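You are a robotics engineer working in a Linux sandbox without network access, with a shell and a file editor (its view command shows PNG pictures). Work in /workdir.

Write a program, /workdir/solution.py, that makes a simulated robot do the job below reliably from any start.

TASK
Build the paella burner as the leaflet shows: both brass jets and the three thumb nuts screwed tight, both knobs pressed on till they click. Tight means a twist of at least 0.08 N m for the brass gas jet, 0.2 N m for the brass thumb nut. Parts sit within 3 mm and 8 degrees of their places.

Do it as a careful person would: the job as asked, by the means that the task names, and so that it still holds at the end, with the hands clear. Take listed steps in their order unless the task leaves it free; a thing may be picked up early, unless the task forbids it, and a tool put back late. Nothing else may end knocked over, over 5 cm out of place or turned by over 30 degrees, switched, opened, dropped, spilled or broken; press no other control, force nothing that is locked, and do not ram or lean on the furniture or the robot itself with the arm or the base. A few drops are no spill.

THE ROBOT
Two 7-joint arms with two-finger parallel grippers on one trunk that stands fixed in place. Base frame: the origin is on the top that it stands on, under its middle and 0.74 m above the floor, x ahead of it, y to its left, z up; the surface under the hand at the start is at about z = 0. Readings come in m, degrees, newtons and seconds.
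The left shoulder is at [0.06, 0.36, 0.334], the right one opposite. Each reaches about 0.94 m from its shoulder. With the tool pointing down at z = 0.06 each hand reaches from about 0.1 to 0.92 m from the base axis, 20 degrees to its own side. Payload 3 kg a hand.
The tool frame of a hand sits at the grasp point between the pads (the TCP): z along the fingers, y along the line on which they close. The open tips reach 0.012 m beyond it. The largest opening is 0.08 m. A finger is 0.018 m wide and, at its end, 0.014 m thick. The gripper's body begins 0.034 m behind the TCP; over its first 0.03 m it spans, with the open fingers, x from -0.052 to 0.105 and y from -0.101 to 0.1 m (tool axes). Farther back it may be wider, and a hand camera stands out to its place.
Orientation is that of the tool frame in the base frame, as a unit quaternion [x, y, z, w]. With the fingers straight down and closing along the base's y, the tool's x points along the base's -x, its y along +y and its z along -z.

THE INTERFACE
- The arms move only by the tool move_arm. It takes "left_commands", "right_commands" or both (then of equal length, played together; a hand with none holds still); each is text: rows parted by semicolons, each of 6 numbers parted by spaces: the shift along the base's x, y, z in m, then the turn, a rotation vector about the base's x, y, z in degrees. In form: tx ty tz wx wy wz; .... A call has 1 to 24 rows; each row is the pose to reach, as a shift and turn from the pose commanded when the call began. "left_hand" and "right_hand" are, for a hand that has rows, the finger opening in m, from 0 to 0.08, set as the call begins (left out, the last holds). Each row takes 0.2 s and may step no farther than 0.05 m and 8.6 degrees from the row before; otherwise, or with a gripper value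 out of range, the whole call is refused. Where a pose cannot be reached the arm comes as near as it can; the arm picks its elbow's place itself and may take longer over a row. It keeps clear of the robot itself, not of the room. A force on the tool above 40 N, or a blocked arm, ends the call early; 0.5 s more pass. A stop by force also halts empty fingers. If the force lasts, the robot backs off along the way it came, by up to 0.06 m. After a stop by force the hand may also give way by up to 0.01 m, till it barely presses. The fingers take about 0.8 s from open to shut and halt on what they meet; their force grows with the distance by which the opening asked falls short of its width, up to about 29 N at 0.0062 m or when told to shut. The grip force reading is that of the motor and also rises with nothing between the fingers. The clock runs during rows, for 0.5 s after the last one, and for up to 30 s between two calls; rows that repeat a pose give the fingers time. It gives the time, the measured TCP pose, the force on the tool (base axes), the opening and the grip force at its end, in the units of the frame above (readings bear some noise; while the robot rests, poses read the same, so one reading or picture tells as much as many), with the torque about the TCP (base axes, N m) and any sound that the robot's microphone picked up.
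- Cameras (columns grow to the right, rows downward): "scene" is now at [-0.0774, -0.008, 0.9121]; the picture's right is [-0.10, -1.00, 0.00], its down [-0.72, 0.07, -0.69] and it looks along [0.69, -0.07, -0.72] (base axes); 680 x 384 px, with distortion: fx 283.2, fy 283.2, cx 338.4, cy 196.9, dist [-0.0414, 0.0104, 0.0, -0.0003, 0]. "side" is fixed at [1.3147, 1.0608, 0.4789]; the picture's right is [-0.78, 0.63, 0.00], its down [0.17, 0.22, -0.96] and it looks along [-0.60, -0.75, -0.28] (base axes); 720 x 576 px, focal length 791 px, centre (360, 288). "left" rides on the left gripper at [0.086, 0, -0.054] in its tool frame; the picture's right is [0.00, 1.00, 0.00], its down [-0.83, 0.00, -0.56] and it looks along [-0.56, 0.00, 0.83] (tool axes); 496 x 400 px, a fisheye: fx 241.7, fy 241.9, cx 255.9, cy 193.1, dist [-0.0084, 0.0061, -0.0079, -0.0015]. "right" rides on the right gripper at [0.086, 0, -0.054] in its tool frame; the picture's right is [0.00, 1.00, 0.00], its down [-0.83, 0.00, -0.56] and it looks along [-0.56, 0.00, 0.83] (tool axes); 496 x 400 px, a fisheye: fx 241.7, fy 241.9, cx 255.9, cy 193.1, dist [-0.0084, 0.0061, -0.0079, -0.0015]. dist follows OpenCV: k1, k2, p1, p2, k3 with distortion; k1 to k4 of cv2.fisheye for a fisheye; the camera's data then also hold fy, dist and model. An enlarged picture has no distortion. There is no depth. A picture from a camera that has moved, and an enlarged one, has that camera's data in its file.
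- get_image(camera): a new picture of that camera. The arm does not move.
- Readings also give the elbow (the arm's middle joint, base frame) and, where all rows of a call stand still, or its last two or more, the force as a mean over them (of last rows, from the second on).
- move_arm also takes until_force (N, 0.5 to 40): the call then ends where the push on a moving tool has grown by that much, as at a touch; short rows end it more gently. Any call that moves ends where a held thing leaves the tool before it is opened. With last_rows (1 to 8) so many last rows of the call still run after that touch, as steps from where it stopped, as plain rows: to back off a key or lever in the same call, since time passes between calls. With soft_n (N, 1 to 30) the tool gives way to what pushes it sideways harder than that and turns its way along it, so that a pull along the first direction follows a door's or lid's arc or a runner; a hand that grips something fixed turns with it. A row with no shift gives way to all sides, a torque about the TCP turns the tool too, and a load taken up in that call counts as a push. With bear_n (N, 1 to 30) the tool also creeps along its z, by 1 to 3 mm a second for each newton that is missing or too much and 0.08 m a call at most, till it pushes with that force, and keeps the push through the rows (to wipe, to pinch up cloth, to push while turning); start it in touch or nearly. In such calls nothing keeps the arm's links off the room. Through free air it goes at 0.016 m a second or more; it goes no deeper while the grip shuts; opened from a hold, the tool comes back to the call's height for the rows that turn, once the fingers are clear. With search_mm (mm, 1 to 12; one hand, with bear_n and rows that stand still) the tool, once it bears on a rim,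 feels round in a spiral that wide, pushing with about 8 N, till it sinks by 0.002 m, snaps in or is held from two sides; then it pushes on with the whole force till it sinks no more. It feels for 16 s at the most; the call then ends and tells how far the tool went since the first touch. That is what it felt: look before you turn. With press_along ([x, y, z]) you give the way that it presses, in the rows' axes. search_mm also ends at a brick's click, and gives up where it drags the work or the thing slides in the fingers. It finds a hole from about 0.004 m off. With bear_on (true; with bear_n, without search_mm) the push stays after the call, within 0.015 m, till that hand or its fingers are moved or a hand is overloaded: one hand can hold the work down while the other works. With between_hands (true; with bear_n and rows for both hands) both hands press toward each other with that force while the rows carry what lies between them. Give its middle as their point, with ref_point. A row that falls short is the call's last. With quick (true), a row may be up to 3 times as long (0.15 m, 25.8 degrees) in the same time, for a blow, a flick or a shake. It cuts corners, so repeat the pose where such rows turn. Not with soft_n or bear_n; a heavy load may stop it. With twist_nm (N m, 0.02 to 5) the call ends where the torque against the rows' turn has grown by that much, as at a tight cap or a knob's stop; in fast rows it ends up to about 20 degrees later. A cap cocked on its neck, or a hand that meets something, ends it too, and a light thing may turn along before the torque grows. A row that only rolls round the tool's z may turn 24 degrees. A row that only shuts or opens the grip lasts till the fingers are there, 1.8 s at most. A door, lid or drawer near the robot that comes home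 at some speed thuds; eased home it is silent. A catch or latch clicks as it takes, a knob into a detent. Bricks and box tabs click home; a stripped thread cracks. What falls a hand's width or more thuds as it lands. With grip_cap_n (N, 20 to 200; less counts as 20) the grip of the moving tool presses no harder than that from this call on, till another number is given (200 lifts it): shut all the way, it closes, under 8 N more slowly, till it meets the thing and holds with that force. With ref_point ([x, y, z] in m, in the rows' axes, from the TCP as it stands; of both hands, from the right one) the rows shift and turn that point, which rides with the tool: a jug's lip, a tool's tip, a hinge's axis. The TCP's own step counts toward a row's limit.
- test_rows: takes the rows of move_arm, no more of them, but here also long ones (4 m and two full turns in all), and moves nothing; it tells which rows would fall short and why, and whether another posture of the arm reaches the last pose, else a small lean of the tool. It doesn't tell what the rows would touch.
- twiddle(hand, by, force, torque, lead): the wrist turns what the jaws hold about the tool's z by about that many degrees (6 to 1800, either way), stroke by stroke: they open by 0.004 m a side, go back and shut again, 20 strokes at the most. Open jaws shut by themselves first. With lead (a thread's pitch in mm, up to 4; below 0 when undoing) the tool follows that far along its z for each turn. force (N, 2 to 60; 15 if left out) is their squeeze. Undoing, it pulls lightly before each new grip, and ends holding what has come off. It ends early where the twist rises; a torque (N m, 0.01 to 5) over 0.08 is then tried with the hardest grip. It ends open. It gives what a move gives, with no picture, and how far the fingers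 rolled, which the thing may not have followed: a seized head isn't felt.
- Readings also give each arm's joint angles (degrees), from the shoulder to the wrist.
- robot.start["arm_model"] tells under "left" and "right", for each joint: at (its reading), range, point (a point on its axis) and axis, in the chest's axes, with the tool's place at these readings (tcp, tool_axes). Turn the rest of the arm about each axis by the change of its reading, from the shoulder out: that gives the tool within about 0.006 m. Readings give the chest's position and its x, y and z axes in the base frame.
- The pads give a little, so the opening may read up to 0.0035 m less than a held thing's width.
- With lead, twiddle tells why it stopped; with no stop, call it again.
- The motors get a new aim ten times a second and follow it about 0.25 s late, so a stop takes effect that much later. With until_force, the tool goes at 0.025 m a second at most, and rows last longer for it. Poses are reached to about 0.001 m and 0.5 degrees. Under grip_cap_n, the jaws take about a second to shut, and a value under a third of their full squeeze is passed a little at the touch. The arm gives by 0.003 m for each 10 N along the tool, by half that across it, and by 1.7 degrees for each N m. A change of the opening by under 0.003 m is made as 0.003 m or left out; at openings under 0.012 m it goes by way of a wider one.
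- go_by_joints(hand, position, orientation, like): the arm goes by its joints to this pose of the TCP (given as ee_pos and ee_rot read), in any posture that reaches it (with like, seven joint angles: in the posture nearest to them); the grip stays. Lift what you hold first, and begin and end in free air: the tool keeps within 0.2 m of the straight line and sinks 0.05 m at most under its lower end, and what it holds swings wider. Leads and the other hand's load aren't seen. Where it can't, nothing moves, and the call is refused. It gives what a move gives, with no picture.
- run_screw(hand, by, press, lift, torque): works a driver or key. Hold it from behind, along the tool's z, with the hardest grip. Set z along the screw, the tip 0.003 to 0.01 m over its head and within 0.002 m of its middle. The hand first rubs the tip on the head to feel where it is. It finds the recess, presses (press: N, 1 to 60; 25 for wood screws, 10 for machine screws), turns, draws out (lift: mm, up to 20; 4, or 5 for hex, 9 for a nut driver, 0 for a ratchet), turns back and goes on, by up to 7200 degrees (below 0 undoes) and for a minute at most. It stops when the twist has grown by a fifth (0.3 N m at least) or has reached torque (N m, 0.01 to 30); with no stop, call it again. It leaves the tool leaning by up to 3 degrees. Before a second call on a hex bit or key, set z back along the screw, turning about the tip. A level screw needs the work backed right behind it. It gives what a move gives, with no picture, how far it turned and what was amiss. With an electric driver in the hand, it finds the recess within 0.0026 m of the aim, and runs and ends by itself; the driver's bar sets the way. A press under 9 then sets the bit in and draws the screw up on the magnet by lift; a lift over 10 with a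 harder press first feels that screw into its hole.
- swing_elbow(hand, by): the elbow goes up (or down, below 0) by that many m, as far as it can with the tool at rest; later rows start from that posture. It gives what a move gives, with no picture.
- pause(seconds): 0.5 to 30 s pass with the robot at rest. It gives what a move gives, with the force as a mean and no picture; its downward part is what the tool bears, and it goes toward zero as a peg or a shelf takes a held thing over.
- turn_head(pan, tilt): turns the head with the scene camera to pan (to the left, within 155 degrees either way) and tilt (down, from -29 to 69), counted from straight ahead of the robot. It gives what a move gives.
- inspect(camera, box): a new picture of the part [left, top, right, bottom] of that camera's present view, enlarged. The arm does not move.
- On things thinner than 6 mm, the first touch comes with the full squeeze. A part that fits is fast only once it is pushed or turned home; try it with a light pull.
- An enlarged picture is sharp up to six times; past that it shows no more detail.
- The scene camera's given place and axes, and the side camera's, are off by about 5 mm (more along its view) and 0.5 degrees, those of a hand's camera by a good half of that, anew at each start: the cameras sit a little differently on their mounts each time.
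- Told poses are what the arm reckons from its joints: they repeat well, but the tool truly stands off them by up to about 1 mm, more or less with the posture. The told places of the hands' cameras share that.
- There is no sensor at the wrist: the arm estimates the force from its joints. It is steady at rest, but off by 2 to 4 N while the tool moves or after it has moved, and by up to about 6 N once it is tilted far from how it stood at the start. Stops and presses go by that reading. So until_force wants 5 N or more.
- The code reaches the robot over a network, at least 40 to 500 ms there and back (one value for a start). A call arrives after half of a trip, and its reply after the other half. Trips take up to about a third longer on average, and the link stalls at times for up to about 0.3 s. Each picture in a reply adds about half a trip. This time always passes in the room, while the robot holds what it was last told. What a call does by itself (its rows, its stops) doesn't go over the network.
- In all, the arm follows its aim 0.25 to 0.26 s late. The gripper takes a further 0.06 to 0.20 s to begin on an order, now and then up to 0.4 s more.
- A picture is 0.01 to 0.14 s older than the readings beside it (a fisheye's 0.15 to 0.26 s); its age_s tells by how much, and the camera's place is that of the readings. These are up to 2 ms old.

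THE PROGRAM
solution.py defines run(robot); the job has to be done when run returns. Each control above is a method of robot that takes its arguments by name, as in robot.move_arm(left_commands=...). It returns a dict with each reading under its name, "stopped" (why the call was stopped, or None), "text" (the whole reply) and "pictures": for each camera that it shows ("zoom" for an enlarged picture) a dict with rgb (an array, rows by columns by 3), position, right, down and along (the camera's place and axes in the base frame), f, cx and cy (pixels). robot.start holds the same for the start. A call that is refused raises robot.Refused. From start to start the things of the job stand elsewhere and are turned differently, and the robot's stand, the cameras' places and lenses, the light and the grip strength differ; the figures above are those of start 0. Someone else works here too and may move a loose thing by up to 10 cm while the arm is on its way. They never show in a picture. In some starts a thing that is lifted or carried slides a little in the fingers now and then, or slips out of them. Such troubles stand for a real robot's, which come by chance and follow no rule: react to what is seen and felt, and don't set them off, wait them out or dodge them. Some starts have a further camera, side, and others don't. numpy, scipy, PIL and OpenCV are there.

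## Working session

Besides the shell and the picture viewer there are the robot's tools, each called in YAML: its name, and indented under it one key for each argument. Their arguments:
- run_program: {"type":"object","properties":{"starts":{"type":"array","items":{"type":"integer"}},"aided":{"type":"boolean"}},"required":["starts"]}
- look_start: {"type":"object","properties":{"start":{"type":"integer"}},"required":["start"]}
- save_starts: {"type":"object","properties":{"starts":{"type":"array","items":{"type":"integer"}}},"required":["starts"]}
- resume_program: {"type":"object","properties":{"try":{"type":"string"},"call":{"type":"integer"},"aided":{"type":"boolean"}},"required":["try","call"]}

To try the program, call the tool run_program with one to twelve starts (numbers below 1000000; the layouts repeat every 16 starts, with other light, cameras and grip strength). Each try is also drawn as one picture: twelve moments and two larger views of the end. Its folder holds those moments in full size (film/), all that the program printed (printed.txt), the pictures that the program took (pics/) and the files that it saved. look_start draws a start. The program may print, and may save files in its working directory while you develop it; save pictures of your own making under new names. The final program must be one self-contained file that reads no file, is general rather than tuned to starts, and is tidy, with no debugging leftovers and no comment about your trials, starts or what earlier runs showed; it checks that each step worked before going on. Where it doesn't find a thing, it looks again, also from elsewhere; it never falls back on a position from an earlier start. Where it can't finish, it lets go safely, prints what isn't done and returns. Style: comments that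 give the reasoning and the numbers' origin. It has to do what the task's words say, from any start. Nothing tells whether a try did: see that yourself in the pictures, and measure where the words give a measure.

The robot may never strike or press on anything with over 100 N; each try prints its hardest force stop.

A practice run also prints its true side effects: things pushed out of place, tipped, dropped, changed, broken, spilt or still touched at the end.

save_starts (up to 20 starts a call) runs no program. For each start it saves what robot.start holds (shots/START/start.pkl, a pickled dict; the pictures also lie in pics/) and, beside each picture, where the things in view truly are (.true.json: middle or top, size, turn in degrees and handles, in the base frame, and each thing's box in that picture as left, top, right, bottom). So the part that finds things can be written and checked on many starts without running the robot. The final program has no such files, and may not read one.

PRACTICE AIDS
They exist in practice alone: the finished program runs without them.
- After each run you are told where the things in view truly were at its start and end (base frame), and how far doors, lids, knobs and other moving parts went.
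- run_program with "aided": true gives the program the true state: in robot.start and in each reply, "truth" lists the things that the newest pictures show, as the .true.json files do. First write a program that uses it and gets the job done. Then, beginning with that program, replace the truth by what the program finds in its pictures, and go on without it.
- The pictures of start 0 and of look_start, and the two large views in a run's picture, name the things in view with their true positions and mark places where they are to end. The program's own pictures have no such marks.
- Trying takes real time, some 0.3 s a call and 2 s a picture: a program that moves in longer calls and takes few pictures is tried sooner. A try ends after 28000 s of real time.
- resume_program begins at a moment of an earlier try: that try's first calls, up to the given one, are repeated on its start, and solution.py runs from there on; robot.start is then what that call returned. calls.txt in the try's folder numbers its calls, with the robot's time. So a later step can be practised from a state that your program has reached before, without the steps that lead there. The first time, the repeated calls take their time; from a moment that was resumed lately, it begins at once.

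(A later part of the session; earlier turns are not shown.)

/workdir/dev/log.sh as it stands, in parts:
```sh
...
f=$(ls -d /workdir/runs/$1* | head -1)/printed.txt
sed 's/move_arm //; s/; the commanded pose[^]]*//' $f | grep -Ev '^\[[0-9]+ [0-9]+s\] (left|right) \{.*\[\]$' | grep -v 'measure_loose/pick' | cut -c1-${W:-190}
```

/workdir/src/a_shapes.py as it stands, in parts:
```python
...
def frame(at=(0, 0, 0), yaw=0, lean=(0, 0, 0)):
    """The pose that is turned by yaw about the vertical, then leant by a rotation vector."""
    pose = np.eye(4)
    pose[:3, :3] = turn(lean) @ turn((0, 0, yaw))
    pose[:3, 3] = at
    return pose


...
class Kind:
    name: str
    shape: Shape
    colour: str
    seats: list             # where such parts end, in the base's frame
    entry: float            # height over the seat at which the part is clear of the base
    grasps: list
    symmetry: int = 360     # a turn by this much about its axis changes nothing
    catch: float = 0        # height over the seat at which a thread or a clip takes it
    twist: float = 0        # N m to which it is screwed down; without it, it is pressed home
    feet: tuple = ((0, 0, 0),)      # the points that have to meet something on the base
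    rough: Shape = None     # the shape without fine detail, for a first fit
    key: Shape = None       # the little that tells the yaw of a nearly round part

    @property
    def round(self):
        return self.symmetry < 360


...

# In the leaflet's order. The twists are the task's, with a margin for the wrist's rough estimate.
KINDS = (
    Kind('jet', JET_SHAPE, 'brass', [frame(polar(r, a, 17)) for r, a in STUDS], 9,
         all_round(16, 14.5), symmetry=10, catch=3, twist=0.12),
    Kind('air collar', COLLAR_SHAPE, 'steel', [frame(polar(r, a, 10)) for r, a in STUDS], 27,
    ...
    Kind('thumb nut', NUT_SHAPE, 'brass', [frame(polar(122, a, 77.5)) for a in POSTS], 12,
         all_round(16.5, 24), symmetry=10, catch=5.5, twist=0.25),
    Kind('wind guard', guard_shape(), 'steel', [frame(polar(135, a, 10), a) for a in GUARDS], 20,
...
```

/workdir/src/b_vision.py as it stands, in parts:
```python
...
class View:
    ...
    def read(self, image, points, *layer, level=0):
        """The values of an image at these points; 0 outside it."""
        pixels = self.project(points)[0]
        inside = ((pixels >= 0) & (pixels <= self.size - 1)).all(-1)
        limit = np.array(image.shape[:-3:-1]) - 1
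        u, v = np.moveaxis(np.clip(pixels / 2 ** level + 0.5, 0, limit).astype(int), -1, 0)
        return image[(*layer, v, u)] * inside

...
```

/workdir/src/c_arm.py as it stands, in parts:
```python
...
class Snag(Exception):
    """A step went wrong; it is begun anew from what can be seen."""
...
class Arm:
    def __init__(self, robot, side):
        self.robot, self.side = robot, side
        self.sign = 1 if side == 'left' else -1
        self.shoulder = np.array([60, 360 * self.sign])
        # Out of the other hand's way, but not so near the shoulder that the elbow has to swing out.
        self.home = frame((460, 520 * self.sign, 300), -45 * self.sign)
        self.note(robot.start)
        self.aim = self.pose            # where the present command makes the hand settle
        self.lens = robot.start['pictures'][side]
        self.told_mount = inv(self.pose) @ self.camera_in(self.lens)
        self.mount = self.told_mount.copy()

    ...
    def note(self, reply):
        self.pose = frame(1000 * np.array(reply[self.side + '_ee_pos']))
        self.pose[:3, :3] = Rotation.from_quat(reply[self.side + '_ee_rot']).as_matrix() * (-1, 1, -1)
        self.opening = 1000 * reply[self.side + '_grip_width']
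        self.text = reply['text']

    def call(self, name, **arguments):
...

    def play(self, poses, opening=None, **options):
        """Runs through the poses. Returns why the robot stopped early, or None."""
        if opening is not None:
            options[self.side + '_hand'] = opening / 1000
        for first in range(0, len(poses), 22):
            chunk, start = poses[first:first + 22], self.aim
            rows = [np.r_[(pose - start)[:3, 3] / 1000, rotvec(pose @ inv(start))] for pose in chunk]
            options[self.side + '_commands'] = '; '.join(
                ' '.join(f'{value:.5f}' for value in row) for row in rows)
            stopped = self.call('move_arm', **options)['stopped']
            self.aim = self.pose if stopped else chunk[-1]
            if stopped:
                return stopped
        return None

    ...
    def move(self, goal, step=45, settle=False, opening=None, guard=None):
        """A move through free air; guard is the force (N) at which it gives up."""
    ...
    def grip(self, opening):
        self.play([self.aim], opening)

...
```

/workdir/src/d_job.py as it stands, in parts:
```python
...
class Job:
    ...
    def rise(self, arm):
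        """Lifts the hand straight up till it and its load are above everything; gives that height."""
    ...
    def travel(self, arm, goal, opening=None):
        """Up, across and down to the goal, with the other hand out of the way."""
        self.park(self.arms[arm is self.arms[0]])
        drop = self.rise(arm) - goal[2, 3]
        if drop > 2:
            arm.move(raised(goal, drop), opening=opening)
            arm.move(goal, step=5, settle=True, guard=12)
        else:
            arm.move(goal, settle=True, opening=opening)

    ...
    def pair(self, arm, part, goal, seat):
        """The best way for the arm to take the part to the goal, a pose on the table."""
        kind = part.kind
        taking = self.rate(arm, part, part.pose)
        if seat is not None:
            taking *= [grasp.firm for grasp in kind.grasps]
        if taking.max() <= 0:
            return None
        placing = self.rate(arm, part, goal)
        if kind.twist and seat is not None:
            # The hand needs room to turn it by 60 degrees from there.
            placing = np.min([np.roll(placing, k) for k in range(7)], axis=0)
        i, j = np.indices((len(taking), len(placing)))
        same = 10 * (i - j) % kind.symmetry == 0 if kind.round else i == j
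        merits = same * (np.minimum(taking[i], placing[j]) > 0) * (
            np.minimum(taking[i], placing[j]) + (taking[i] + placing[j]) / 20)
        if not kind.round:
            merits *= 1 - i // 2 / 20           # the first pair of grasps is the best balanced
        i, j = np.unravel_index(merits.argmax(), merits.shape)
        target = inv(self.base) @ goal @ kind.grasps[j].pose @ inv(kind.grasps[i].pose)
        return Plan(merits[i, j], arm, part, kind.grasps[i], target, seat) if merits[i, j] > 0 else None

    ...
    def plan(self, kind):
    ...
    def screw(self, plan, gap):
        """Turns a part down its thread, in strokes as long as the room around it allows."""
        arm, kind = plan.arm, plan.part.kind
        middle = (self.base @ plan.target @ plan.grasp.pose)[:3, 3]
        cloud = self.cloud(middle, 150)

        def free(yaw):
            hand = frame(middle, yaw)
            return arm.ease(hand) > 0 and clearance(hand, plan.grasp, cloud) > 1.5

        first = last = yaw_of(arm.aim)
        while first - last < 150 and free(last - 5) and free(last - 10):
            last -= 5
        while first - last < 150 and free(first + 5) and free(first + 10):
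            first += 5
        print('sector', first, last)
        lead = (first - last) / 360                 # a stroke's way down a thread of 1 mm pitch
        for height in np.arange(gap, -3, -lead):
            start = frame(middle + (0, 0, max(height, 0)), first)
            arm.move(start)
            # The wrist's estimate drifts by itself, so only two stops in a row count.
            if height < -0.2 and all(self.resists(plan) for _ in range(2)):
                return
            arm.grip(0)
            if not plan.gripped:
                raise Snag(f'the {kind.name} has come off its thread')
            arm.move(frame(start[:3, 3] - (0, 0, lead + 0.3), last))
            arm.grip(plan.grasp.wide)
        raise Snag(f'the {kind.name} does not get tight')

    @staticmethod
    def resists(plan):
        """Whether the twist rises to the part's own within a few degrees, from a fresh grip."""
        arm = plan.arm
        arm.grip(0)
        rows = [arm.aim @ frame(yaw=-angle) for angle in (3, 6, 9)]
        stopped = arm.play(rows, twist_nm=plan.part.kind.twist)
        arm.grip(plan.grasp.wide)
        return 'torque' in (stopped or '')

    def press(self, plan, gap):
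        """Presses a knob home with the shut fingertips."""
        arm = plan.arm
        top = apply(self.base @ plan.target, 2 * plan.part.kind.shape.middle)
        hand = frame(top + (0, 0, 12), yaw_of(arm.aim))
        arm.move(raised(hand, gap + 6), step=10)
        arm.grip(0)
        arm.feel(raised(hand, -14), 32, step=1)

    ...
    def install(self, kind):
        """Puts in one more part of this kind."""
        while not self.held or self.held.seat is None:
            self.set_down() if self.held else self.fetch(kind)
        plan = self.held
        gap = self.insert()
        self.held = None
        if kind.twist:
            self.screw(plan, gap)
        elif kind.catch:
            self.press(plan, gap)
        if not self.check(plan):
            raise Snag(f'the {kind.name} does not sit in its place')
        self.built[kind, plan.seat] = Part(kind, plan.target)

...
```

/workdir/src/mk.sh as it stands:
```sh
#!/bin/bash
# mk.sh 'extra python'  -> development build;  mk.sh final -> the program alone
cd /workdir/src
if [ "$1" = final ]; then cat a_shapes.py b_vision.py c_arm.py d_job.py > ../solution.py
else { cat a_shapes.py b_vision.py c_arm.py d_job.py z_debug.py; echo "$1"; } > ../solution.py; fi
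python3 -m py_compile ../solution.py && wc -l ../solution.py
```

```bash
cd /workdir; sed 's/move_arm //; s/; the commanded pose[^]]*//' runs/020_start1/printed.txt | cut -c1-210
```

```text
[394 889s] left {} (459.80 520.30 301.00) yaw -45.03 lean (-0.12 0.30) w 31.7 F [-0.9, -0.9, -1.6] T [-0.04, 0.06, -0.05] []
[394 889s] [-118.2, 66.3, 112.0, 137.4, -58.0, 86.6, -22.2]
[395 891s] swing_elbow left {'hand': 'left', 'by': 0.3} (460.10 520.50 301.10) yaw -45.03 lean (-0.12 0.30) w 31.7 F [-1.3, 0.7, -2.3] T [-0.19, -0.12, -0.09] []
[395 891s] [-156.1, 24.7, 136.3, 142.0, -19.8, 58.3, -51.3]
[395 891s] == checkpoint thumb nut
[396 892s] right {} (376.80 -75.30 136.60) yaw -0.46 lean (-0.00 -0.80) w 31.3 F [-1.6, -1.9, 0.1] T [0.38, -0.27, -0.18] []
[397 896s] right {} (459.70 -519.70 306.10) yaw 45.18 lean (0.39 -0.34) w 31.3 F [-3.2, -2.2, 0.3] T [0.43, -0.24, -0.11] []
[397 896s] parked right [25.2, -26.3, -44.7, 141.9, -20.9, 58.9, -50.6]
[398 898s] left {'left_hand': 0.08} (429.80 330.10 189.50) yaw -4.81 lean (0.23 0.10) w 79.6 F [-0.3, -0.7, -1.0] T [0.0, -0.03, 0.07] []
[399 898s] pick thumb nut left seat 0 merit 7.5 (431.34 328.81 21.13) yaw -50.25 lean (0.02 -0.01) -> (558.71 -182.67 93.88) yaw -20.40 lean (0.10 0.00)
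[400 901s] left {'left_hand': 0.032} (431.30 329.00 130.50) yaw -50.41 lean (0.00 0.00) w 31.7 F [0.0, -0.6, -1.4] T [0.0, -0.03, 0.03] []
[401 906s] left {'until_force': 12} (431.20 328.70 56.00) yaw -50.16 lean (0.10 -0.05) w 31.7 F [-0.3, -0.2, -0.5] T [-0.13, -0.08, -0.09] []
[402 906s]   fit#11 measure_loose/pick/fetch thumb nut [402] (430.69 329.71 5.41) yaw -0.24 lean (0.05 0.21) q 0.82
[402 906s]   fit#13 measure_loose/pick/fetch thumb nut [399, 402] (430.87 329.49 5.12) yaw -0.25 lean (-0.04 0.20) q 0.79
[403 908s] left {'until_force': 12} (431.20 329.70 46.30) yaw -50.16 lean (0.10 -0.05) w 31.7 F [-1.3, -0.3, -0.1] T [-0.03, -0.05, 0.01] []
[404 911s] left {'until_force': 10} (430.40 329.50 21.60) yaw -50.16 lean (0.10 -0.05) w 31.7 F [-0.7, -0.3, -0.9] T [0.11, -0.02, 0.11] []
[405 912s] left {'left_hand': 0.0} (430.40 329.50 21.60) yaw -50.05 lean (-0.36 0.04) w 22.3 F [-1.2, 0.5, -1.5] T [-0.18, -0.1, 0.14] []
[406 913s] left {} (430.70 329.30 36.90) yaw -50.16 lean (-0.41 -0.06) w 22.3 F [-0.2, -1.2, -2.6] T [-0.01, -0.09, -0.25] []
[406 913s] picked w 22.3 (0.24 0.02 -16.48) yaw 49.81 lean (0.09 0.35) q [-122.3, -23.1, 140.1, 153.4, 61.6, 17.0, -90.5] grip 32.4
[406 913s] == checkpoint insert
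[407 916s] left {} (431.50 329.60 134.40) yaw -50.05 lean (0.05 0.10) w 22.3 F [-1.4, -0.1, -4.2] T [-0.21, -0.07, -0.05] []
[408 919s] left {} (558.80 -183.20 133.50) yaw -20.28 lean (-0.17 -0.32) w 22.3 F [-0.9, 1.0, -2.3] T [-0.21, -0.02, -0.2] []
[409 921s] left {'until_force': 12} (559.60 -182.50 115.40) yaw -20.28 lean (-0.19 -0.43) w 22.3 F [0.9, -1.0, -1.7] T [0.0, -0.12, -0.11] []
[411 921s]   fit#14 measure_held/line_up/insert thumb nut [410, 411] (0.71 -0.20 -16.26) yaw 49.81 lean (0.32 -0.07) q 0.91
[411 921s]   fit#15 measure_base/line_up/insert base [410, 411] (498.97 -75.49 1.02) yaw -0.07 lean (0.01 -0.02) q 0.79
[412 924s] left {'until_force': 8} (559.50 -181.00 109.50) yaw -19.81 lean (-0.25 -0.07) w 22.3 F [-0.5, 0.1, -1.5] T [0.02, -0.12, 0.07] []
[413 927s] left {'until_force': 6} (559.60 -181.10 105.10) yaw -19.81 lean (-0.25 -0.07) w 22.3 F [-0.3, -0.1, -1.0] T [0.0, 0.01, 0.07] ["stopped in row 6 (left hand): the force on the tool changed by as much 
search from [ 0.35 -0.37 10.31]
[414 932s] left {'bear_n': 8, 'search_mm': 3} (559.10 -180.50 100.60) yaw -19.92 lean (0.09 -0.13) w 22.3 F [-0.8, 0.2, -0.2] T [0.03, -0.16, 0.03] ['the left tool went since the first touch: [-0.0005, 0.0005, 
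gap 5.807338373895931 [-0.15  0.23]
[415 933s] left {'left_hand': 0.032} (559.10 -180.50 100.50) yaw -20.04 lean (0.09 -0.13) w 32.2 F [-0.9, 0.6, -0.7] T [0.01, -0.16, 0.05] []
sector -19.92303319679494 -169.92303319679493
[416 934s] left {} (559.50 -181.00 100.50) yaw -19.92 lean (0.09 -0.13) w 32.2 F [-0.8, 0.6, -1.0] T [-0.3, -0.08, -0.06] []
[417 935s] left {'left_hand': 0.0} (559.70 -180.70 100.80) yaw -19.92 lean (0.21 -0.15) w 22.3 F [-0.5, 2.8, -1.5] T [-0.25, -0.29, 0.09] []
[418 937s] left {} (559.30 -180.60 100.30) yaw -169.90 lean (0.01 -0.11) w 22.3 F [0.6, -0.2, -1.0] T [-0.07, -0.06, -0.03] []
[419 939s] left {'left_hand': 0.032} (559.30 -180.60 100.30) yaw -169.90 lean (0.01 -0.11) w 32.2 F [0.4, -0.5, -1.2] T [-0.07, -0.08, -0.02] []
[420 941s] left {} (560.00 -181.00 100.60) yaw -19.34 lean (-0.36 -0.06) w 32.2 F [0.2, -0.5, -1.7] T [0.0, 0.05, 0.19] []
[421 942s] left {'left_hand': 0.0} (560.40 -181.10 100.90) yaw -19.81 lean (-0.34 0.06) w 22.7 F [0.6, 0.1, -1.8] T [-0.04, -0.07, -0.03] []
[422 945s] left {} (558.80 -181.00 100.40) yaw -170.13 lean (0.01 -0.11) w 22.3 F [-3.2, 2.0, 1.4] T [0.05, -0.01, 0.03] []
[423 947s] left {'left_hand': 0.032} (558.70 -181.00 100.30) yaw -170.48 lean (-0.10 -0.12) w 32.2 F [-0.4, -0.8, -1.9] T [0.01, 0.04, 0.01] []
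[424 949s] left {} (559.20 -181.20 100.00) yaw -19.58 lean (-0.34 0.06) w 32.2 F [-1.8, -0.1, -2.0] T [-0.21, -0.24, 0.16] []
[425 950s] left {'left_hand': 0.0} (559.90 -180.70 100.00) yaw -19.81 lean (-0.23 0.04) w 22.9 F [-0.2, 1.8, -1.8] T [-0.13, 0.05, 0.06] []
[426 953s] left {} (559.40 -180.70 99.50) yaw -170.02 lean (0.11 0.01) w 22.9 F [-0.3, -0.4, -1.3] T [0.03, -0.13, -0.14] []
[427 954s] left {'left_hand': 0.032} (559.40 -180.70 99.60) yaw -170.02 lean (0.11 0.01) w 31.9 F [-0.3, -1.0, -1.4] T [0.04, -0.12, -0.16] []
[428 956s] left {} (559.40 -181.50 99.20) yaw -19.81 lean (-0.21 0.15) w 31.9 F [-0.1, 0.6, -2.4] T [-0.23, -0.02, -0.05] []
[429 958s] left {'left_hand': 0.0} (559.70 -180.90 99.30) yaw -19.81 lean (-0.21 0.15) w 23.0 F [-0.2, 2.2, -1.6] T [-0.09, -0.34, -0.04] []
[430 960s] left {} (559.60 -180.90 98.90) yaw -170.02 lean (0.13 -0.22) w 23.0 F [-0.4, 0.1, -2.1] T [-0.06, -0.19, -0.07] []
[431 961s] left {'left_hand': 0.032} (559.50 -181.00 98.90) yaw -169.79 lean (0.13 -0.22) w 32.0 F [-0.1, -0.6, -2.1] T [-0.04, -0.18, -0.05] []
[432 964s] left {} (559.60 -181.50 99.30) yaw -19.34 lean (-0.09 0.13) w 32.0 F [-1.4, 0.8, -2.0] T [-0.18, -0.14, 0.0] []
[433 965s] left {'left_hand': 0.0} (559.80 -180.70 99.40) yaw -19.70 lean (0.04 0.23) w 23.0 F [-1.0, 2.9, -1.7] T [-0.28, -0.25, -0.13] []
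[434 968s] left {} (559.50 -180.60 98.90) yaw -170.02 lean (0.01 -0.11) w 23.0 F [-0.8, -0.1, -2.3] T [-0.14, 0.0, 0.04] []
[435 969s] left {'left_hand': 0.032} (559.50 -180.70 98.90) yaw -170.02 lean (0.01 -0.11) w 32.0 F [-0.3, -0.6, -3.1] T [-0.14, 0.0, 0.02] []
[436 972s] left {} (559.60 -180.30 99.20) yaw -19.45 lean (-0.09 0.13) w 32.0 F [-0.9, -0.8, -1.9] T [0.05, -0.31, -0.1] []
[437 973s] left {'left_hand': 0.0} (560.10 -180.80 99.20) yaw -19.92 lean (-0.09 0.13) w 22.9 F [-0.2, 0.2, -2.0] T [-0.04, -0.1, -0.13] []
[438 976s] left {} (559.30 -180.70 98.50) yaw -169.79 lean (0.02 -0.23) w 22.9 F [-0.9, -0.4, 0.0] T [-0.04, -0.07, -0.01] []
[439 977s] left {'left_hand': 0.032} (559.30 -180.70 98.40) yaw -169.90 lean (0.02 -0.23) w 31.9 F [-0.2, -0.9, -0.8] T [-0.04, -0.06, -0.02] []
[440 980s] left {} (559.60 -181.10 99.20) yaw -19.45 lean (0.00 0.00) w 31.9 F [-0.9, -1.4, -2.6] T [-0.02, -0.04, -0.2] []
[441 981s] left {'left_hand': 0.0} (559.80 -180.80 98.90) yaw -19.70 lean (0.00 0.00) w 22.3 F [-0.9, -0.6, -2.4] T [0.02, -0.13, -0.07] []
[442 983s] left {} (559.40 -180.60 98.20) yaw -170.24 lean (0.01 -0.11) w 22.3 F [-0.6, -0.2, 0.3] T [0.02, -0.05, 0.08] []
[443 984s] left {'left_hand': 0.032} (559.30 -180.60 97.70) yaw -169.90 lean (0.13 -0.22) w 32.2 F [-0.3, -0.8, -2.6] T [0.08, 0.04, -0.15] []
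[444 987s] left {} (559.80 -181.30 97.90) yaw -19.58 lean (-0.11 0.02) w 32.2 F [-0.5, -0.4, -1.8] T [-0.01, -0.01, 0.12] []
[445 988s] left {'left_hand': 0.0} (559.90 -180.80 98.30) yaw -19.92 lean (0.02 0.11) w 22.5 F [-0.4, 1.2, -0.8] T [-0.11, 0.05, 0.04] []
[446 990s] left {} (559.40 -180.80 97.80) yaw -170.13 lean (0.11 0.01) w 22.3 F [-1.5, 0.5, -1.3] T [-0.04, 0.02, -0.16] []
[447 992s] left {'left_hand': 0.032} (559.50 -180.80 97.80) yaw -170.02 lean (0.00 0.00) w 32.2 F [-0.3, -0.8, -1.3] T [0.02, 0.13, -0.15] []
[448 994s] left {} (559.30 -180.60 97.70) yaw -19.34 lean (-0.32 0.17) w 32.2 F [-1.6, -0.3, -1.2] T [-0.19, -0.22, 0.06] []
[449 995s] left {'left_hand': 0.0} (559.80 -180.70 97.70) yaw -19.70 lean (-0.34 0.06) w 22.9 F [-1.0, -0.3, -0.8] T [0.02, -0.23, -0.05] []
[450 998s] left {} (559.50 -180.70 97.30) yaw -170.02 lean (0.36 -0.20) w 22.9 F [-2.0, -1.0, -0.9] T [0.24, -0.09, -0.03] []
[451 999s] left {'left_hand': 0.032} (559.50 -180.60 97.30) yaw -169.79 lean (-0.09 -0.24) w 31.9 F [-0.9, -2.0, -1.7] T [0.18, -0.14, 0.03] []
[452 1001s] left {} (559.90 -180.60 97.10) yaw -19.45 lean (-0.19 0.26) w 31.9 F [-1.4, -1.0, -1.3] T [0.07, -0.05, -0.07] []
[453 1003s] left {'left_hand': 0.0} (559.70 -180.70 96.90) yaw -19.92 lean (-0.19 0.27) w 23.0 F [-1.2, -0.4, -1.2] T [-0.07, -0.08, 0.05] []
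[454 1005s] left {} (559.50 -180.80 96.50) yaw -170.13 lean (0.25 -0.21) w 23.0 F [-2.2, 1.4, 0.8] T [-0.18, 0.06, -0.13] []
[455 1006s] left {'left_hand': 0.032} (559.50 -180.70 96.50) yaw -169.90 lean (0.25 -0.21) w 32.0 F [-0.1, 0.5, -0.5] T [-0.2, 0.08, -0.11] []
[456 1009s] left {} (560.00 -181.60 96.70) yaw -19.81 lean (-0.09 0.13) w 32.0 F [-2.0, -0.2, -1.6] T [-0.05, -0.13, 0.17] []
[457 1010s] left {'left_hand': 0.0} (559.90 -180.80 96.60) yaw -19.70 lean (-0.21 0.15) w 23.2 F [-1.3, -0.9, -1.5] T [-0.05, 0.03, 0.1] []
[458 1012s] left {} (559.20 -180.70 96.40) yaw -170.13 lean (0.12 -0.10) w 23.2 F [-2.4, 0.7, -0.7] T [-0.12, -0.1, -0.13] []
[459 1014s] left {'left_hand': 0.032} (559.20 -180.70 96.40) yaw -170.02 lean (0.01 -0.11) w 32.2 F [-1.0, -0.6, -1.2] T [-0.04, -0.06, -0.12] []
[460 1016s] left {} (558.90 -181.60 96.00) yaw -19.45 lean (-0.36 -0.05) w 32.2 F [-0.9, 0.4, -2.3] T [-0.2, -0.16, -0.07] []
[461 1018s] left {'left_hand': 0.0} (559.70 -180.70 96.40) yaw -19.81 lean (-0.25 -0.07) w 22.9 F [-0.4, 0.9, -2.2] T [0.07, -0.06, -0.11] []
[462 1020s] left {} (559.40 -180.60 96.00) yaw -170.02 lean (-0.09 -0.24) w 22.9 F [-0.6, 0.3, -0.8] T [0.11, -0.04, 0.03] []
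[463 1022s] left {'left_hand': 0.032} (559.40 -180.60 95.90) yaw -169.90 lean (-0.09 -0.24) w 31.9 F [-0.1, -0.8, -1.2] T [0.06, -0.03, 0.05] []
[464 1024s] left {} (559.40 -181.40 95.70) yaw -19.70 lean (0.09 -0.13) w 31.9 F [-1.1, -0.8, -1.6] T [-0.21, -0.21, 0.07] []
[465 1025s] left {'left_hand': 0.0} (560.00 -181.10 95.80) yaw -20.04 lean (0.21 -0.15) w 22.3 F [-0.3, 0.5, -1.7] T [-0.22, -0.05, -0.03] []
[466 1028s] left {} (559.10 -180.80 95.10) yaw -170.13 lean (-0.01 0.11) w 22.3 F [-2.6, 1.1, -1.6] T [-0.14, -0.32, 0.13] []
[467 1029s] left {'left_hand': 0.032} (559.10 -180.80 95.00) yaw -170.02 lean (-0.01 0.11) w 32.2 F [-1.8, -0.7, -1.9] T [-0.14, -0.26, 0.16] []
[468 1031s] left {} (559.90 -181.20 95.80) yaw -19.34 lean (-0.21 0.15) w 32.2 F [-1.4, -1.6, -2.3] T [-0.04, -0.18, 0.03] []
[469 1033s] left {'left_hand': 0.0} (560.10 -180.80 95.90) yaw -19.81 lean (-0.21 0.15) w 22.3 F [-0.6, -0.7, -2.6] T [-0.09, -0.16, -0.02] []
[470 1035s] left {} (559.10 -181.00 95.40) yaw -170.36 lean (0.13 -0.22) w 22.3 F [-4.6, 2.4, -2.0] T [-0.12, -0.03, 0.07] []
[471 1037s] left {'left_hand': 0.032} (559.20 -181.10 95.40) yaw -170.60 lean (0.03 -0.34) w 32.2 F [-0.2, -0.4, -3.2] T [-0.02, -0.01, 0.09] []
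[472 1039s] left {} (559.40 -181.40 94.80) yaw -19.70 lean (-0.11 0.02) w 32.2 F [-0.4, -0.3, -2.5] T [-0.06, -0.13, -0.02] []
[473 1040s] left {'left_hand': 0.0} (559.80 -180.80 94.70) yaw -19.70 lean (-0.11 0.02) w 22.9 F [-1.0, 1.4, -2.8] T [0.04, -0.05, 0.01] []
[474 1043s] left {} (559.20 -180.60 94.00) yaw -169.79 lean (0.12 -0.10) w 23.0 F [0.2, -0.2, -2.0] T [-0.21, -0.35, 0.04] []
[475 1044s] left {'left_hand': 0.032} (559.60 -180.90 94.70) yaw -169.90 lean (0.12 -0.10) w 31.9 F [0.2, 0.0, -1.5] T [-0.08, -0.12, 0.13] []
[476 1046s] left {} (559.60 -181.80 95.20) yaw -19.45 lean (-0.23 0.04) w 31.9 F [-0.6, 0.1, -2.1] T [-0.27, -0.27, -0.03] []
[477 1048s] left {'left_hand': 0.0} (560.00 -180.90 95.20) yaw -19.81 lean (-0.23 0.04) w 23.0 F [0.0, 2.0, -2.3] T [-0.15, -0.06, -0.15] []
[478 1049s] left {'twist_nm': 0.25} (559.90 -180.80 95.20) yaw -21.56 lean (-0.13 -0.09) w 23.0 F [0.0, -0.7, -1.3] T [0.08, -0.1, -0.26] ['stopped in row 2 (left hand): the torque grew by the amount asked]
[479 1050s] left {'left_hand': 0.032} (559.90 -180.80 95.20) yaw -20.98 lean (-0.13 -0.09) w 32.0 F [-0.4, -1.5, -1.3] T [0.0, -0.02, -0.02] []
[480 1052s] left {'left_hand': 0.0} (559.90 -180.80 95.10) yaw -21.09 lean (-0.13 -0.09) w 23.0 F [-1.1, -0.8, -0.5] T [-0.01, -0.05, 0.11] []
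[481 1054s] left {'twist_nm': 0.25} (559.70 -180.70 95.00) yaw -30.13 lean (-0.11 0.03) w 22.5 F [-1.6, -0.6, -1.5] T [0.23, -0.1, -0.13] []
[482 1055s] left {'left_hand': 0.032} (559.70 -180.70 94.90) yaw -30.16 lean (-0.11 0.03) w 32.6 F [-1.0, -0.8, -2.2] T [0.09, -0.1, -0.12] []
[483 1056s] left {'left_hand': 0.0} (559.70 -180.70 94.90) yaw -30.16 lean (-0.11 0.03) w 22.5 F [-1.1, -1.0, -2.0] T [0.08, -0.1, -0.07] []
[484 1058s] left {} (559.70 -180.60 94.00) yaw -169.45 lean (-0.09 -0.24) w 23.0 F [-1.3, 0.8, -0.8] T [-0.07, -0.28, -0.02] []
[485 1060s] left {'left_hand': 0.032} (559.50 -180.80 94.10) yaw -169.45 lean (0.02 -0.23) w 32.0 F [-0.9, -0.5, -1.6] T [-0.13, -0.23, -0.11] []
[486 1062s] left {} (559.70 -180.80 94.70) yaw -19.11 lean (0.23 -0.04) w 32.0 F [-0.7, -0.9, -1.2] T [-0.11, -0.11, 0.0] []
[487 1064s] left {'left_hand': 0.0} (559.80 -180.80 94.90) yaw -19.45 lean (0.11 -0.02) w 23.2 F [-0.4, -1.2, -1.1] T [0.17, -0.09, 0.0] []
[488 1065s] left {'twist_nm': 0.25} (559.70 -180.70 94.80) yaw -28.24 lean (0.08 -0.14) w 22.9 F [0.0, 0.1, -2.6] T [-0.13, 0.05, 0.02] []
[489 1066s] left {'left_hand': 0.032} (559.60 -180.80 94.80) yaw -28.24 lean (0.08 -0.14) w 31.7 F [-0.2, 0.2, -2.6] T [-0.14, 0.05, -0.03] []
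[490 1068s] left {'left_hand': 0.0} (559.70 -180.70 94.80) yaw -28.24 lean (0.08 -0.14) w 22.7 F [-0.3, -0.1, -2.6] T [0.01, -0.01, -0.06] []
[491 1071s] left {} (559.80 -180.70 93.80) yaw -169.56 lean (0.13 -0.22) w 23.0 F [-1.9, 2.9, -1.7] T [-0.21, -0.14, 0.03] []
[492 1073s] left {'left_hand': 0.032} (559.80 -180.70 92.70) yaw -169.56 lean (0.13 -0.22) w 32.0 F [-1.5, 0.1, -1.7] T [-0.13, -0.12, -0.02] []
[493 1076s] left {} (559.40 -181.20 94.80) yaw -19.23 lean (0.04 0.23) w 32.0 F [-1.1, -0.3, -2.7] T [-0.05, -0.08, -0.28] []
[494 1077s] left {'left_hand': 0.0} (559.30 -180.80 95.00) yaw -19.45 lean (0.04 0.23) w 23.2 F [-0.3, 1.7, -2.7] T [0.12, -0.17, -0.24] []
[495 1078s] left {'twist_nm': 0.25} (559.70 -180.90 95.00) yaw -22.15 lean (0.16 0.20) w 23.0 F [-1.4, 0.4, -1.7] T [0.0, -0.45, -0.13] ['stopped in row 3 (left hand): the torque grew by the amount asked]
[496 1079s] left {'left_hand': 0.032} (559.70 -180.90 95.00) yaw -22.01 lean (0.16 0.20) w 32.0 F [-2.0, -0.7, -1.6] T [-0.14, -0.4, -0.02] []
[497 1081s] left {'left_hand': 0.0} (559.70 -180.90 94.90) yaw -22.15 lean (0.16 0.20) w 23.0 F [-1.7, -1.4, -1.7] T [-0.03, -0.42, -0.15] []
[498 1082s] left {'twist_nm': 0.25} (559.60 -180.80 94.90) yaw -30.74 lean (0.14 0.08) w 22.5 F [-1.2, -1.3, -2.0] T [-0.1, -0.04, 0.06] []
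[499 1083s] left {'left_hand': 0.032} (559.60 -180.90 94.80) yaw -30.74 lean (0.06 0.22) w 32.6 F [-1.6, -1.9, -2.0] T [0.07, -0.08, 0.04] []
[500 1085s] left {'left_hand': 0.0} (559.60 -180.80 94.80) yaw -30.74 lean (0.06 0.22) w 22.5 F [-1.2, -1.9, -2.1] T [0.02, -0.03, -0.06] []
[501 1087s] left {} (559.70 -180.80 93.80) yaw -169.67 lean (-0.10 -0.12) w 23.0 F [0.3, -0.2, -2.9] T [-0.08, -0.16, 0.09] []
[502 1088s] left {'left_hand': 0.032} (559.70 -180.90 94.40) yaw -169.67 lean (0.01 -0.11) w 32.0 F [-1.0, 0.1, -2.8] T [-0.17, -0.19, -0.15] []
[503 1090s] left {} (559.90 -180.80 94.60) yaw -19.34 lean (0.11 -0.02) w 32.0 F [-1.2, 0.2, -1.9] T [-0.1, -0.38, 0.11] []
[504 1092s] left {'left_hand': 0.0} (560.00 -180.90 94.60) yaw -19.81 lean (0.11 -0.02) w 23.2 F [-2.1, 0.0, -1.3] T [0.05, -0.48, 0.2] []
[505 1093s] left {'twist_nm': 0.25} (559.90 -180.80 94.60) yaw -28.60 lean (0.14 0.08) w 22.9 F [-1.8, -2.2, -0.9] T [0.17, -0.19, 0.07] []
[506 1094s] left {'left_hand': 0.032} (559.80 -180.80 94.50) yaw -28.71 lean (0.14 0.08) w 31.7 F [-1.5, -1.9, -1.1] T [0.07, -0.15, 0.06] []
[507 1096s] left {'left_hand': 0.0} (559.90 -180.80 94.60) yaw -28.71 lean (0.14 0.08) w 22.7 F [-1.5, -1.9, -1.1] T [0.05, -0.14, 0.07] []
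[508 1098s] left {} (559.80 -180.70 94.00) yaw -169.67 lean (0.10 0.12) w 23.0 F [0.4, -0.2, -2.6] T [-0.13, -0.19, -0.16] []
[509 1099s] left {'left_hand': 0.032} (559.80 -180.70 93.90) yaw -169.67 lean (0.11 0.01) w 32.0 F [-1.9, 0.5, -2.5] T [-0.14, -0.21, -0.18] []
[510 1102s] left {} (559.50 -180.80 94.80) yaw -19.34 lean (-0.23 0.04) w 32.0 F [-1.1, -0.4, -2.3] T [-0.13, -0.31, -0.07] []
[511 1103s] left {'left_hand': 0.0} (559.50 -180.80 94.80) yaw -19.81 lean (-0.23 0.04) w 23.2 F [-1.4, -0.7, -1.9] T [0.06, -0.22, -0.05] []
[512 1105s] left {'twist_nm': 0.25} (559.10 -180.60 94.80) yaw -28.71 lean (-0.11 0.03) w 22.9 F [-0.5, -0.7, -1.8] T [0.0, -0.07, 0.1] []
[513 1106s] left {'left_hand': 0.032} (559.20 -180.70 94.80) yaw -28.82 lean (-0.11 0.03) w 31.9 F [-0.3, -0.8, -1.8] T [-0.09, -0.04, 0.03] []
[514 1107s] left {'left_hand': 0.0} (559.10 -180.60 94.70) yaw -28.82 lean (-0.08 0.14) w 22.9 F [-0.3, -0.6, -1.8] T [-0.12, -0.03, 0.05] []
[515 1110s] left {} (559.80 -180.70 93.80) yaw -169.56 lean (-0.10 -0.12) w 23.0 F [0.7, -1.0, -1.7] T [-0.24, -0.18, -0.05] []
[516 1111s] left {'left_hand': 0.032} (559.80 -180.80 94.10) yaw -169.56 lean (-0.09 -0.24) w 32.0 F [-0.9, -1.2, -1.1] T [0.17, -0.2, -0.01] []
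[517 1113s] left {} (558.90 -181.70 95.40) yaw -19.45 lean (0.21 -0.15) w 32.0 F [-0.2, 0.8, -3.1] T [-0.26, -0.2, -0.07] []
[518 1114s] left {'left_hand': 0.0} (559.90 -181.00 95.30) yaw -19.58 lean (0.09 -0.13) w 23.0 F [1.6, 1.5, -2.6] T [-0.43, -0.04, 0.13] []
[519 1116s] left {'twist_nm': 0.25} (559.40 -180.80 95.30) yaw -28.49 lean (-0.14 -0.08) w 22.9 F [-0.7, -0.5, -2.3] T [0.12, -0.08, 0.16] []
[520 1118s] left {'left_hand': 0.032} (559.40 -180.80 95.20) yaw -28.60 lean (-0.14 -0.08) w 31.9 F [-0.8, -0.6, -2.2] T [0.08, -0.08, 0.07] []
[521 1119s] left {'left_hand': 0.0} (559.50 -180.80 95.20) yaw -28.71 lean (-0.14 -0.08) w 22.9 F [-0.9, -0.5, -1.9] T [0.15, -0.1, 0.11] []
[522 1121s] left {} (559.70 -180.60 94.20) yaw -169.56 lean (0.01 -0.11) w 23.0 F [-2.1, 0.0, -1.4] T [-0.11, 0.02, 0.02] []
[523 1122s] left {'left_hand': 0.032} (559.80 -180.60 94.20) yaw -169.56 lean (0.01 -0.11) w 32.0 F [-1.3, -0.7, -1.8] T [-0.06, 0.02, -0.12] []
[524 1125s] left {} (559.80 -181.00 95.00) yaw -19.58 lean (-0.02 -0.11) w 32.0 F [-0.4, -1.1, -3.0] T [0.06, -0.19, -0.07] []
[525 1126s] left {'left_hand': 0.0} (559.90 -180.80 95.00) yaw -19.45 lean (-0.02 -0.11) w 23.0 F [-1.7, 0.5, -2.0] T [0.09, -0.43, 0.0] []
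[526 1128s] left {'twist_nm': 0.25} (559.60 -180.70 95.00) yaw -28.60 lean (-0.11 0.03) w 22.9 F [-1.2, 1.0, -1.6] T [-0.36, -0.06, 0.07] []
[527 1129s] left {'left_hand': 0.032} (559.50 -180.70 94.90) yaw -28.71 lean (-0.11 0.03) w 31.9 F [-1.4, 0.1, -1.6] T [-0.25, -0.09, 0.04] []
[528 1130s] left {'left_hand': 0.0} (559.60 -180.70 94.90) yaw -28.71 lean (-0.11 0.03) w 22.9 F [-1.0, 0.1, -1.6] T [-0.34, -0.01, -0.01] []
[529 1132s] left {} (560.00 -180.80 94.30) yaw -169.56 lean (-0.11 -0.01) w 23.0 F [1.5, -2.1, -2.1] T [0.17, -0.05, -0.02] []
[530 1134s] left {'left_hand': 0.032} (560.00 -180.80 94.20) yaw -169.67 lean (-0.11 -0.01) w 32.0 F [-0.1, -1.2, -2.1] T [0.01, -0.1, -0.04] []
Traceback (most recent call last):
  File "solution.py", line 1283, in run
    try: _run(robot)
         ~~~~^^^^^^^
  File "solution.py", line 1194, in run
    job.build()
    ~~~~~~~~~^^
  File "solution.py", line 1295, in build
    _b(job)
    ~~^^^^^
  File "solution.py", line 1188, in build
    self.install(kind)
    ~~~~~~~~~~~~^^^^^^
  File "solution.py", line 1258, in g
    r = f(self, *a, **k)
  File "solution.py", line 1178, in install
    self.screw(plan, gap)
    ~~~~~~~~~~^^^^^^^^^^^
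  File "solution.py", line 1119, in screw
    raise Snag(f'the {kind.name} does not get tight')
<run_path>.Snag: the thumb nut does not get tight
[530 1134s] real time 467 cpu 3 views 4
```

```bash
cd /workdir/src; python3 - <<'E'
def sub(f,a,b,n=1):
    s=open(f).read(); assert s.count(a)>=1,(f,a); open(f,'w').write(s.replace(a,b))
sub('c_arm.py',"frame((460, 520 * self.sign, 300), -45 * self.sign)","frame((590, 520 * self.sign, 270), -45 * self.sign)")
sub('c_arm.py',"""        self.text = reply['text']
""","""        self.joints = reply[self.side + '_joint angles']
        self.text = reply['text']
""")
sub('c_arm.py',"""    def play(self, poses""","""    def lift_elbow(self):
        \"\"\"The elbow creeps sideways from move to move. With the upper arm forward it can be undone.\"\"\"
        if self.joints[1] > 10 and abs(self.joints[2]) > 15:
            self.call('swing_elbow', hand=self.side, by=0.3)
            self.aim = self.pose

    def play(self, poses""")
sub('d_job.py',"""        drop = self.rise(arm) - goal[2, 3]
""","""        drop = self.rise(arm) - goal[2, 3]
        arm.lift_elbow()
""")
E
./mk.sh "RESUME='/workdir/runs/020_start1/c0406.pkl'
def build(job):
    a = job.arms[1]; a.aim = a.pose; job.held = None
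    at = a.pose[:3, 3].copy(); at[2] = 94.5
    global say
    quiet = say; say = lambda *x: None
    ws = []
    a.move(frame(at, -20), opening=32); a.grip(0)
    for y in range(-20, -70, -3):
        a.move(frame(at, y)); ws.append((y, a.opening, a.last['left_wrist_torque'][2]))
    print(ws)
    for shut in (0, 32):
        for lim in (0.2, 0.25, 0.3, 0.35, 0.4, 0.5):
            out = []
            for k in range(4):
                a.grip(32); a.move(frame(at, -20 - 7.5 * k)); a.grip(shut); w = a.opening; y0 = yaw_of(a.pose)
                st = a.play([a.aim @ frame(yaw=-x) for x in range(4, 41, 4)], twist_nm=lim)
                out.append((round(y0), w, round(yaw_of(a.pose)) if st else None, a.opening, a.last['left_wrist_torque'][2]))
            print(shut, lim, out, flush=True)
    a.grip(32)
    r = a.call('twiddle', hand='left', by=60, force=15, torque=0.3, lead=1); print(r['text'])
    raise Halt()
Job.build = build"
```

```text
1319 ../solution.py
```

resume_program:
  try: "020_start1"
  call: 530

```text
start 1: the program ran to its end; ended at 1455 s after 213 calls; force stops 0; side effects: none; picture: runs/021_start1/film.png
truly, at the start (base frame, m): paella burner base middle [0.525, -0.075, 0.045], turned 90.0 degrees; air collar middle [0.657, -0.36, 0.022], turned 90.0 degrees; small burner ring middle [0.506, -0.386, 0.019], turned -30.0 degrees; air collar middle [0.657, -0.295, 0.022], turned 90.0 degrees; large burner ring middle [0.506, -0.384, 0.019], turned 30.0 degrees; iron pan rest middle [0.599, 0.178, 0.022], turned 90.0 degrees; wind guard middle [0.541, 0.199, 0.039], turned 90.0 degrees; iron pan rest middle [0.599, 0.3, 0.022], turned 90.0 degrees; wind guard middle [0.486, 0.199, 0.039], turned 90.0 degrees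; iron pan rest middle [0.659, 0.178, 0.022], turned 90.0 degrees; wind guard middle [0.431, 0.199, 0.039], turned 90.0 degrees; brass gas jet middle [0.657, -0.475, 0.014], turned 90.0 degrees; red gas knob middle [0.659, 0.267, 0.015], turned 90.0 degrees; brass gas jet middle [0.657, -0.42, 0.014], turned 90.0 degrees; red gas knob middle [0.659, 0.329, 0.015], turned 90.0 degrees; brass thumb nut middle [0.545, 0.329, 0.012], turned 90.0 degrees
truly, at the end (base frame, m): paella burner base middle [0.525, -0.075, 0.045], turned 90.0 degrees; air collar middle [0.533, -0.096, 0.028], turned -179.0 degrees; small burner ring middle [0.501, -0.077, 0.05], turned -30.0 degrees; air collar middle [0.574, -0.031, 0.028], turned 180.0 degrees; large burner ring middle [0.501, -0.073, 0.05], turned 30.0 degrees; iron pan rest middle [0.404, -0.075, 0.083], turned 180.0 degrees; wind guard middle [0.541, 0.199, 0.039], turned 90.0 degrees; iron pan rest middle [0.544, 0.005, 0.083], turned 59.0 degrees; wind guard middle [0.486, 0.199, 0.039], turned 90.0 degrees; iron pan rest middle [0.544, -0.156, 0.083], turned -60.0 degrees; wind guard middle [0.431, 0.199, 0.039], turned 90.0 degrees; red gas knob middle [0.659, 0.267, 0.015], turned 90.0 degrees; red gas knob middle [0.659, 0.329, 0.015], turned 90.0 degrees; brass thumb nut middle [0.545, 0.329, 0.012], turned 90.0 degrees; brass thumb nut middle [0.488, 0.329, 0.012], turned 90.0 degrees; brass thumb nut middle [0.559, -0.181, 0.085], turned 101.0 degrees
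.9, -0.21)]
0 0.2 [(-20, 23.2, -26, 23.0, -0.24), (-27, 23.0, -39, 22.3, -0.28), (-35, 22.5, -39, 22.3, -0.32), (-42, 22.3, -42, 22.5, 0.11)]
0 0.25 [(-20, 23.2, None, 23.2, 0.13), (-28, 23.0, -40, 22.3, -0.09), (-35, 22.5, -40, 22.3, -0.21), (-42, 22.3, -42, 22.3, 0.09)]
0 0.3 [(-20, 23.2, None, 23.2, 0.04), (-28, 23.0, -41, 22.3, 0.06), (-35, 22.5, -39, 22.3, -0.26), (-42, 22.3, -42, 22.3, 0.06)]
0 0.35 [(-20, 23.2, None, 23.2, 0.17), (-28, 23.0, -42, 22.3, -0.12), (-35, 22.5, -42, 22.3, -0.2), (-42, 22.3, -44, 22.3, 0.18)]
0 0.4 [(-20, 23.0, -42, 22.3, -0.01), (-28, 23.0, -42, 22.3, -0.16), (-35, 22.5, -48, 22.700000000000003, 0.02), (-42, 22.3, -44, 22.3, 0.03)]
0 0.5 [(-20, 23.0, None, 23.2, 0.18), (-28, 23.0, None, 23.0, 0.06), (-35, 22.700000000000003, None, 22.3, -0.14), (-43, 22.3, -45, 22.3, 0.1)]
32 0.2 [(-20, 32.2, -47, 32.2, -0.05), (-27, 32.2, None, 32.2, -0.06), (-35, 32.2, None, 32.2, -0.13), (-42, 32.2, None, 32.2, -0.08)]
32 0.25 [(-20, 32.2, -52, 32.2, -0.03), (-28, 32.2, None, 32.2, -0.03), (-35, 32.2, None, 32.2, -0.22), (-42, 32.2, None, 32.2, 0.04)]
32 0.3 [(-20, 32.2, None, 32.2, -0.04), (-28, 32.2, None, 32.2, -0.06), (-35, 32.2, None, 32.2, -0.12), (-43, 32.2, None, 32.2, -0.16)]
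32 0.35 [(-20, 32.2, None, 32.2, -0.06), (-27, 32.2, None, 32.2, -0.04), (-35, 32.2, None, 32.2, -0.06), (-43, 32.2, None, 32.2, -0.27)]
32 0.4 [(-20, 32.2, None, 32.2, -0.05), (-28, 32.2, None, 32.2, 0.08), (-35, 32.2, None, 32.2, 0.01), (-42, 32.2, None, 32.2, -0.17)]
32 0.5 [(-20, 32.2, None, 32.2, -0.03), (-27, 32.2, None, 32.2, -0.04), (-35, 32.2, None, 32.2, 0.02), (-42, 32.2, None, 32.2, 0.03)]
t: 1455.1
left_ee_pos: [0.5599, -0.1807, 0.0942]
left_ee_rot: [0.947, 0.321, 0.002, 0.0]
left_wrist_force: [0.5, 0.2, -2.1]
left_mean force: [0.44, 0.16, -2.14]
left_wrist_torque: [-0.1, -0.11, -0.09]
left_grip_width: 0.0362
left_gripper_force: 0.0
left_joint angles: [-97.3, -66.4, 125.7, 75.0, 54.6, 65.4, -119.2]
left_elbow: [0.166, 0.0621, 0.4159]
right_ee_pos: [0.4598, -0.5192, 0.3063]
right_ee_rot: [-0.384, 0.924, 0.001, 0.004]
right_wrist_force: [-2.6, -1.9, -0.9]
right_mean force: [-2.57, -1.77, -0.89]
right_wrist_torque: [0.59, -0.34, 0.03]
right_grip_width: 0.0313
right_gripper_force: 0.0
right_joint angles: [24.9, -26.1, -44.4, 142.0, -20.8, 58.8, -50.5]
right_elbow: [0.006, -0.4489, 0.6441]
chest position: [0.0, 0.0, 0.3341]
chest axes: [[1.0, 0.0, 0.0], [0.0, 1.0, 0.0], [0.0, 0.0, 1.0]]
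head pan, tilt: [-4.0, 54.4]
fingers rolled: 60.0
strokes: 1
```

```bash
cd /workdir; head -c 700 runs/021_start1/printed.txt; echo; for r in 012 013 014; do echo == $r; grep -o "yaw [-0-9.]* lean ([^)]*) w 1[345]\.[0-9]" runs/${r}_start1/printed.txt | awk '{printf "%s:%s ", $2, $7}' | head -c 1800; echo; done
```

```text
[(-20, 23.2, 0.07), (-23, 23.0, 0.1), (-26, 23.0, 0.04), (-29, 22.9, 0.06), (-32, 22.5, -0.04), (-35, 22.3, -0.12), (-38, 22.3, 0.15), (-41, 22.3, 0.33), (-44, 22.700000000000003, 0.51), (-47, 22.9, 0.19), (-50, 23.0, 0.23), (-53, 23.0, 0.26), (-56, 23.2, -0.01), (-59, 23.2, 0.12), (-62, 23.0, 0.03), (-65, 23.0, -0.18), (-68, 22.9, -0.21)]
0 0.2 [(-20, 23.2, -26, 23.0, -0.24), (-27, 23.0, -39, 22.3, -0.28), (-35, 22.5, -39, 22.3, -0.32), (-42, 22.3, -42, 22.5, 0.11)]
0 0.25 [(-20, 23.2, None, 23.2, 0.13), (-28, 23.0, -40, 22.3, -0.09), (-35, 22.5, -40, 22.3, -0.21), (-42, 22.3, -42, 22.3, 0.09)]
0 0.3 [(-20, 23.2, None, 23.2, 0.04), (-28, 23.0, -41, 22.3, 0.06), (-35, 22.5, -39, 22.3, -0.26)
== 012
-10.21:13.9 -9.98:13.9 -9.98:13.9 -10.44:13.9 -10.44:13.9 -10.44:13.9 -80.34:13.9 -9.98:13.9 -80.51:13.9 -10.33:14.0 -80.59:14.0 -10.55:13.7 -80.51:13.7 -10.21:14.2 -80.43:14.2 -10.33:13.7 -80.51:13.7 -10.33:14.0 -80.51:14.0 -10.44:13.9 -80.10:13.9 -10.10:14.0 -80.34:14.0 -10.33:14.0 -80.59:14.0 -10.33:13.9 -80.34:13.9 -10.33:14.0 -80.34:14.0 -10.21:13.7 -80.18:13.7 -10.33:14.2 -80.34:14.2 -10.10:13.7 -80.43:13.7 -10.44:14.0 -80.43:14.0 -10.55:14.0 -80.18:14.0 -10.44:14.0 -80.34:14.0 -10.67:14.0 -10.67:14.0 -10.67:14.0 109.12:14.0 109.54:14.0 109.12:14.0 109.12:13.9 149.26:13.7 54.10:13.7 149.26:14.0 54.26:14.0 149.62:14.0 54.26:14.0 149.40:14.2 54.51:14.2 149.04:14.2 54.41:14.2 149.15:14.0 54.26:14.0 149.51:14.0 54.26:14.0 149.51:13.7 54.51:13.7 149.26:13.7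 54.41:13.7 149.26:13.9 54.41:13.9 149.26:14.0 54.41:14.0 149.51:14.0 54.26:13.7 149.26:13.9 54.10:13.7 149.40:13.9 54.26:13.7 149.40:14.0 54.10:13.9 
== 013
134.20:13.9 133.33:13.9 128.56:14.0 132.97:14.0 
== 014
141.46:13.7 140.48:13.7 139.04:13.7 137.44:13.9 132.71:14.0 141.46:13.7 103.65:13.9 121.49:14.2 99.49:13.7 131.48:14.0 129.18:14.0 
```

```bash
cd /workdir/src; python3 - <<'E'
s=open('d_job.py').read()
a=s.index("        lead = (first - last) / 360 "); b=s.index("    def press(self")
s=s[:a]+'''        lead = (first - last) / 360                 # a stroke's way down a thread of 1 mm pitch
        # The wrist's estimate of the twist drifts by 0.1 N m, too much to go by. But the rim has
        # corners, and these spread the jaws only if the part stands fast against the hardest grip.
        # One more stroke then passes the peak, of about 0.2 N m on a jet and 0.4 N m on a nut:
        # twice what the task asks.
        fast = False
        for height in np.arange(gap, -3, -lead):
            start = middle + (0, 0, max(height, 0))
            arm.move(frame(start, first))
            arm.grip(0)
            if not plan.gripped:
                raise Snag(f'the {kind.name} has come off its thread')
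            widths = [arm.opening]
            for share in [1] if fast or height > 0 else np.arange(1, 10) / 9:
                arm.move(frame(start - (0, 0, share * (lead + 0.3)), first + share * (last - first)))
                widths.append(arm.opening)
            arm.grip(plan.grasp.wide)
            print('stroke %.1f' % height, np.array(widths))
            if fast:
                return
            fast = height <= 0 and (widths - np.minimum.accumulate(widths)).max() > 0.25
        raise Snag(f'the {kind.name} does not get tight')

'''+s[b:]
s=s.replace("if kind.twist and seat","if kind.screws and seat").replace("        if kind.twist:\n","        if kind.screws:\n")
open('d_job.py','w').write(s)
s=open('a_shapes.py').read()
s=s.replace("    twist: float = 0        # N m to which it is screwed down; without it, it is pressed home\n","    screws: bool = False\n")
s=s.replace("twist=0.12","screws=True").replace("twist=0.25","screws=True").replace("# In the leaflet's order. The twists are the task's, with a margin for the wrist's rough estimate.","# In the leaflet's order.")
open('a_shapes.py','w').write(s)
E
./mk.sh "RESUME='/workdir/runs/020_start1/c0406.pkl'
_b = Job.build
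def build(job):
    DBG['calls'] = 530
    a = job.arms[1]; a.aim = a.pose; p = job.held; job.held = None
    job.check(p); job.built[p.part.kind, p.seat] = Part(p.part.kind, p.target)
    job.rise(a); a.move(frame((620, 250, 400), -45)); say(a.q)
    r = a.call('go_by_joints', hand='left', position=a.last['left_ee_pos'], orientation=a.last['left_ee_rot'], like=[-10, 20, 0, 100, 0, 60, -35]); say(a.q); a.aim = a.pose
    _b(job)
Job.build = build
_p = Job.press
def press(job, plan, gap):
    DBG['all'] = 1; _p(job, plan, gap); DBG['all'] = 0
Job.press = press"
```

```text
1309 ../solution.py
```

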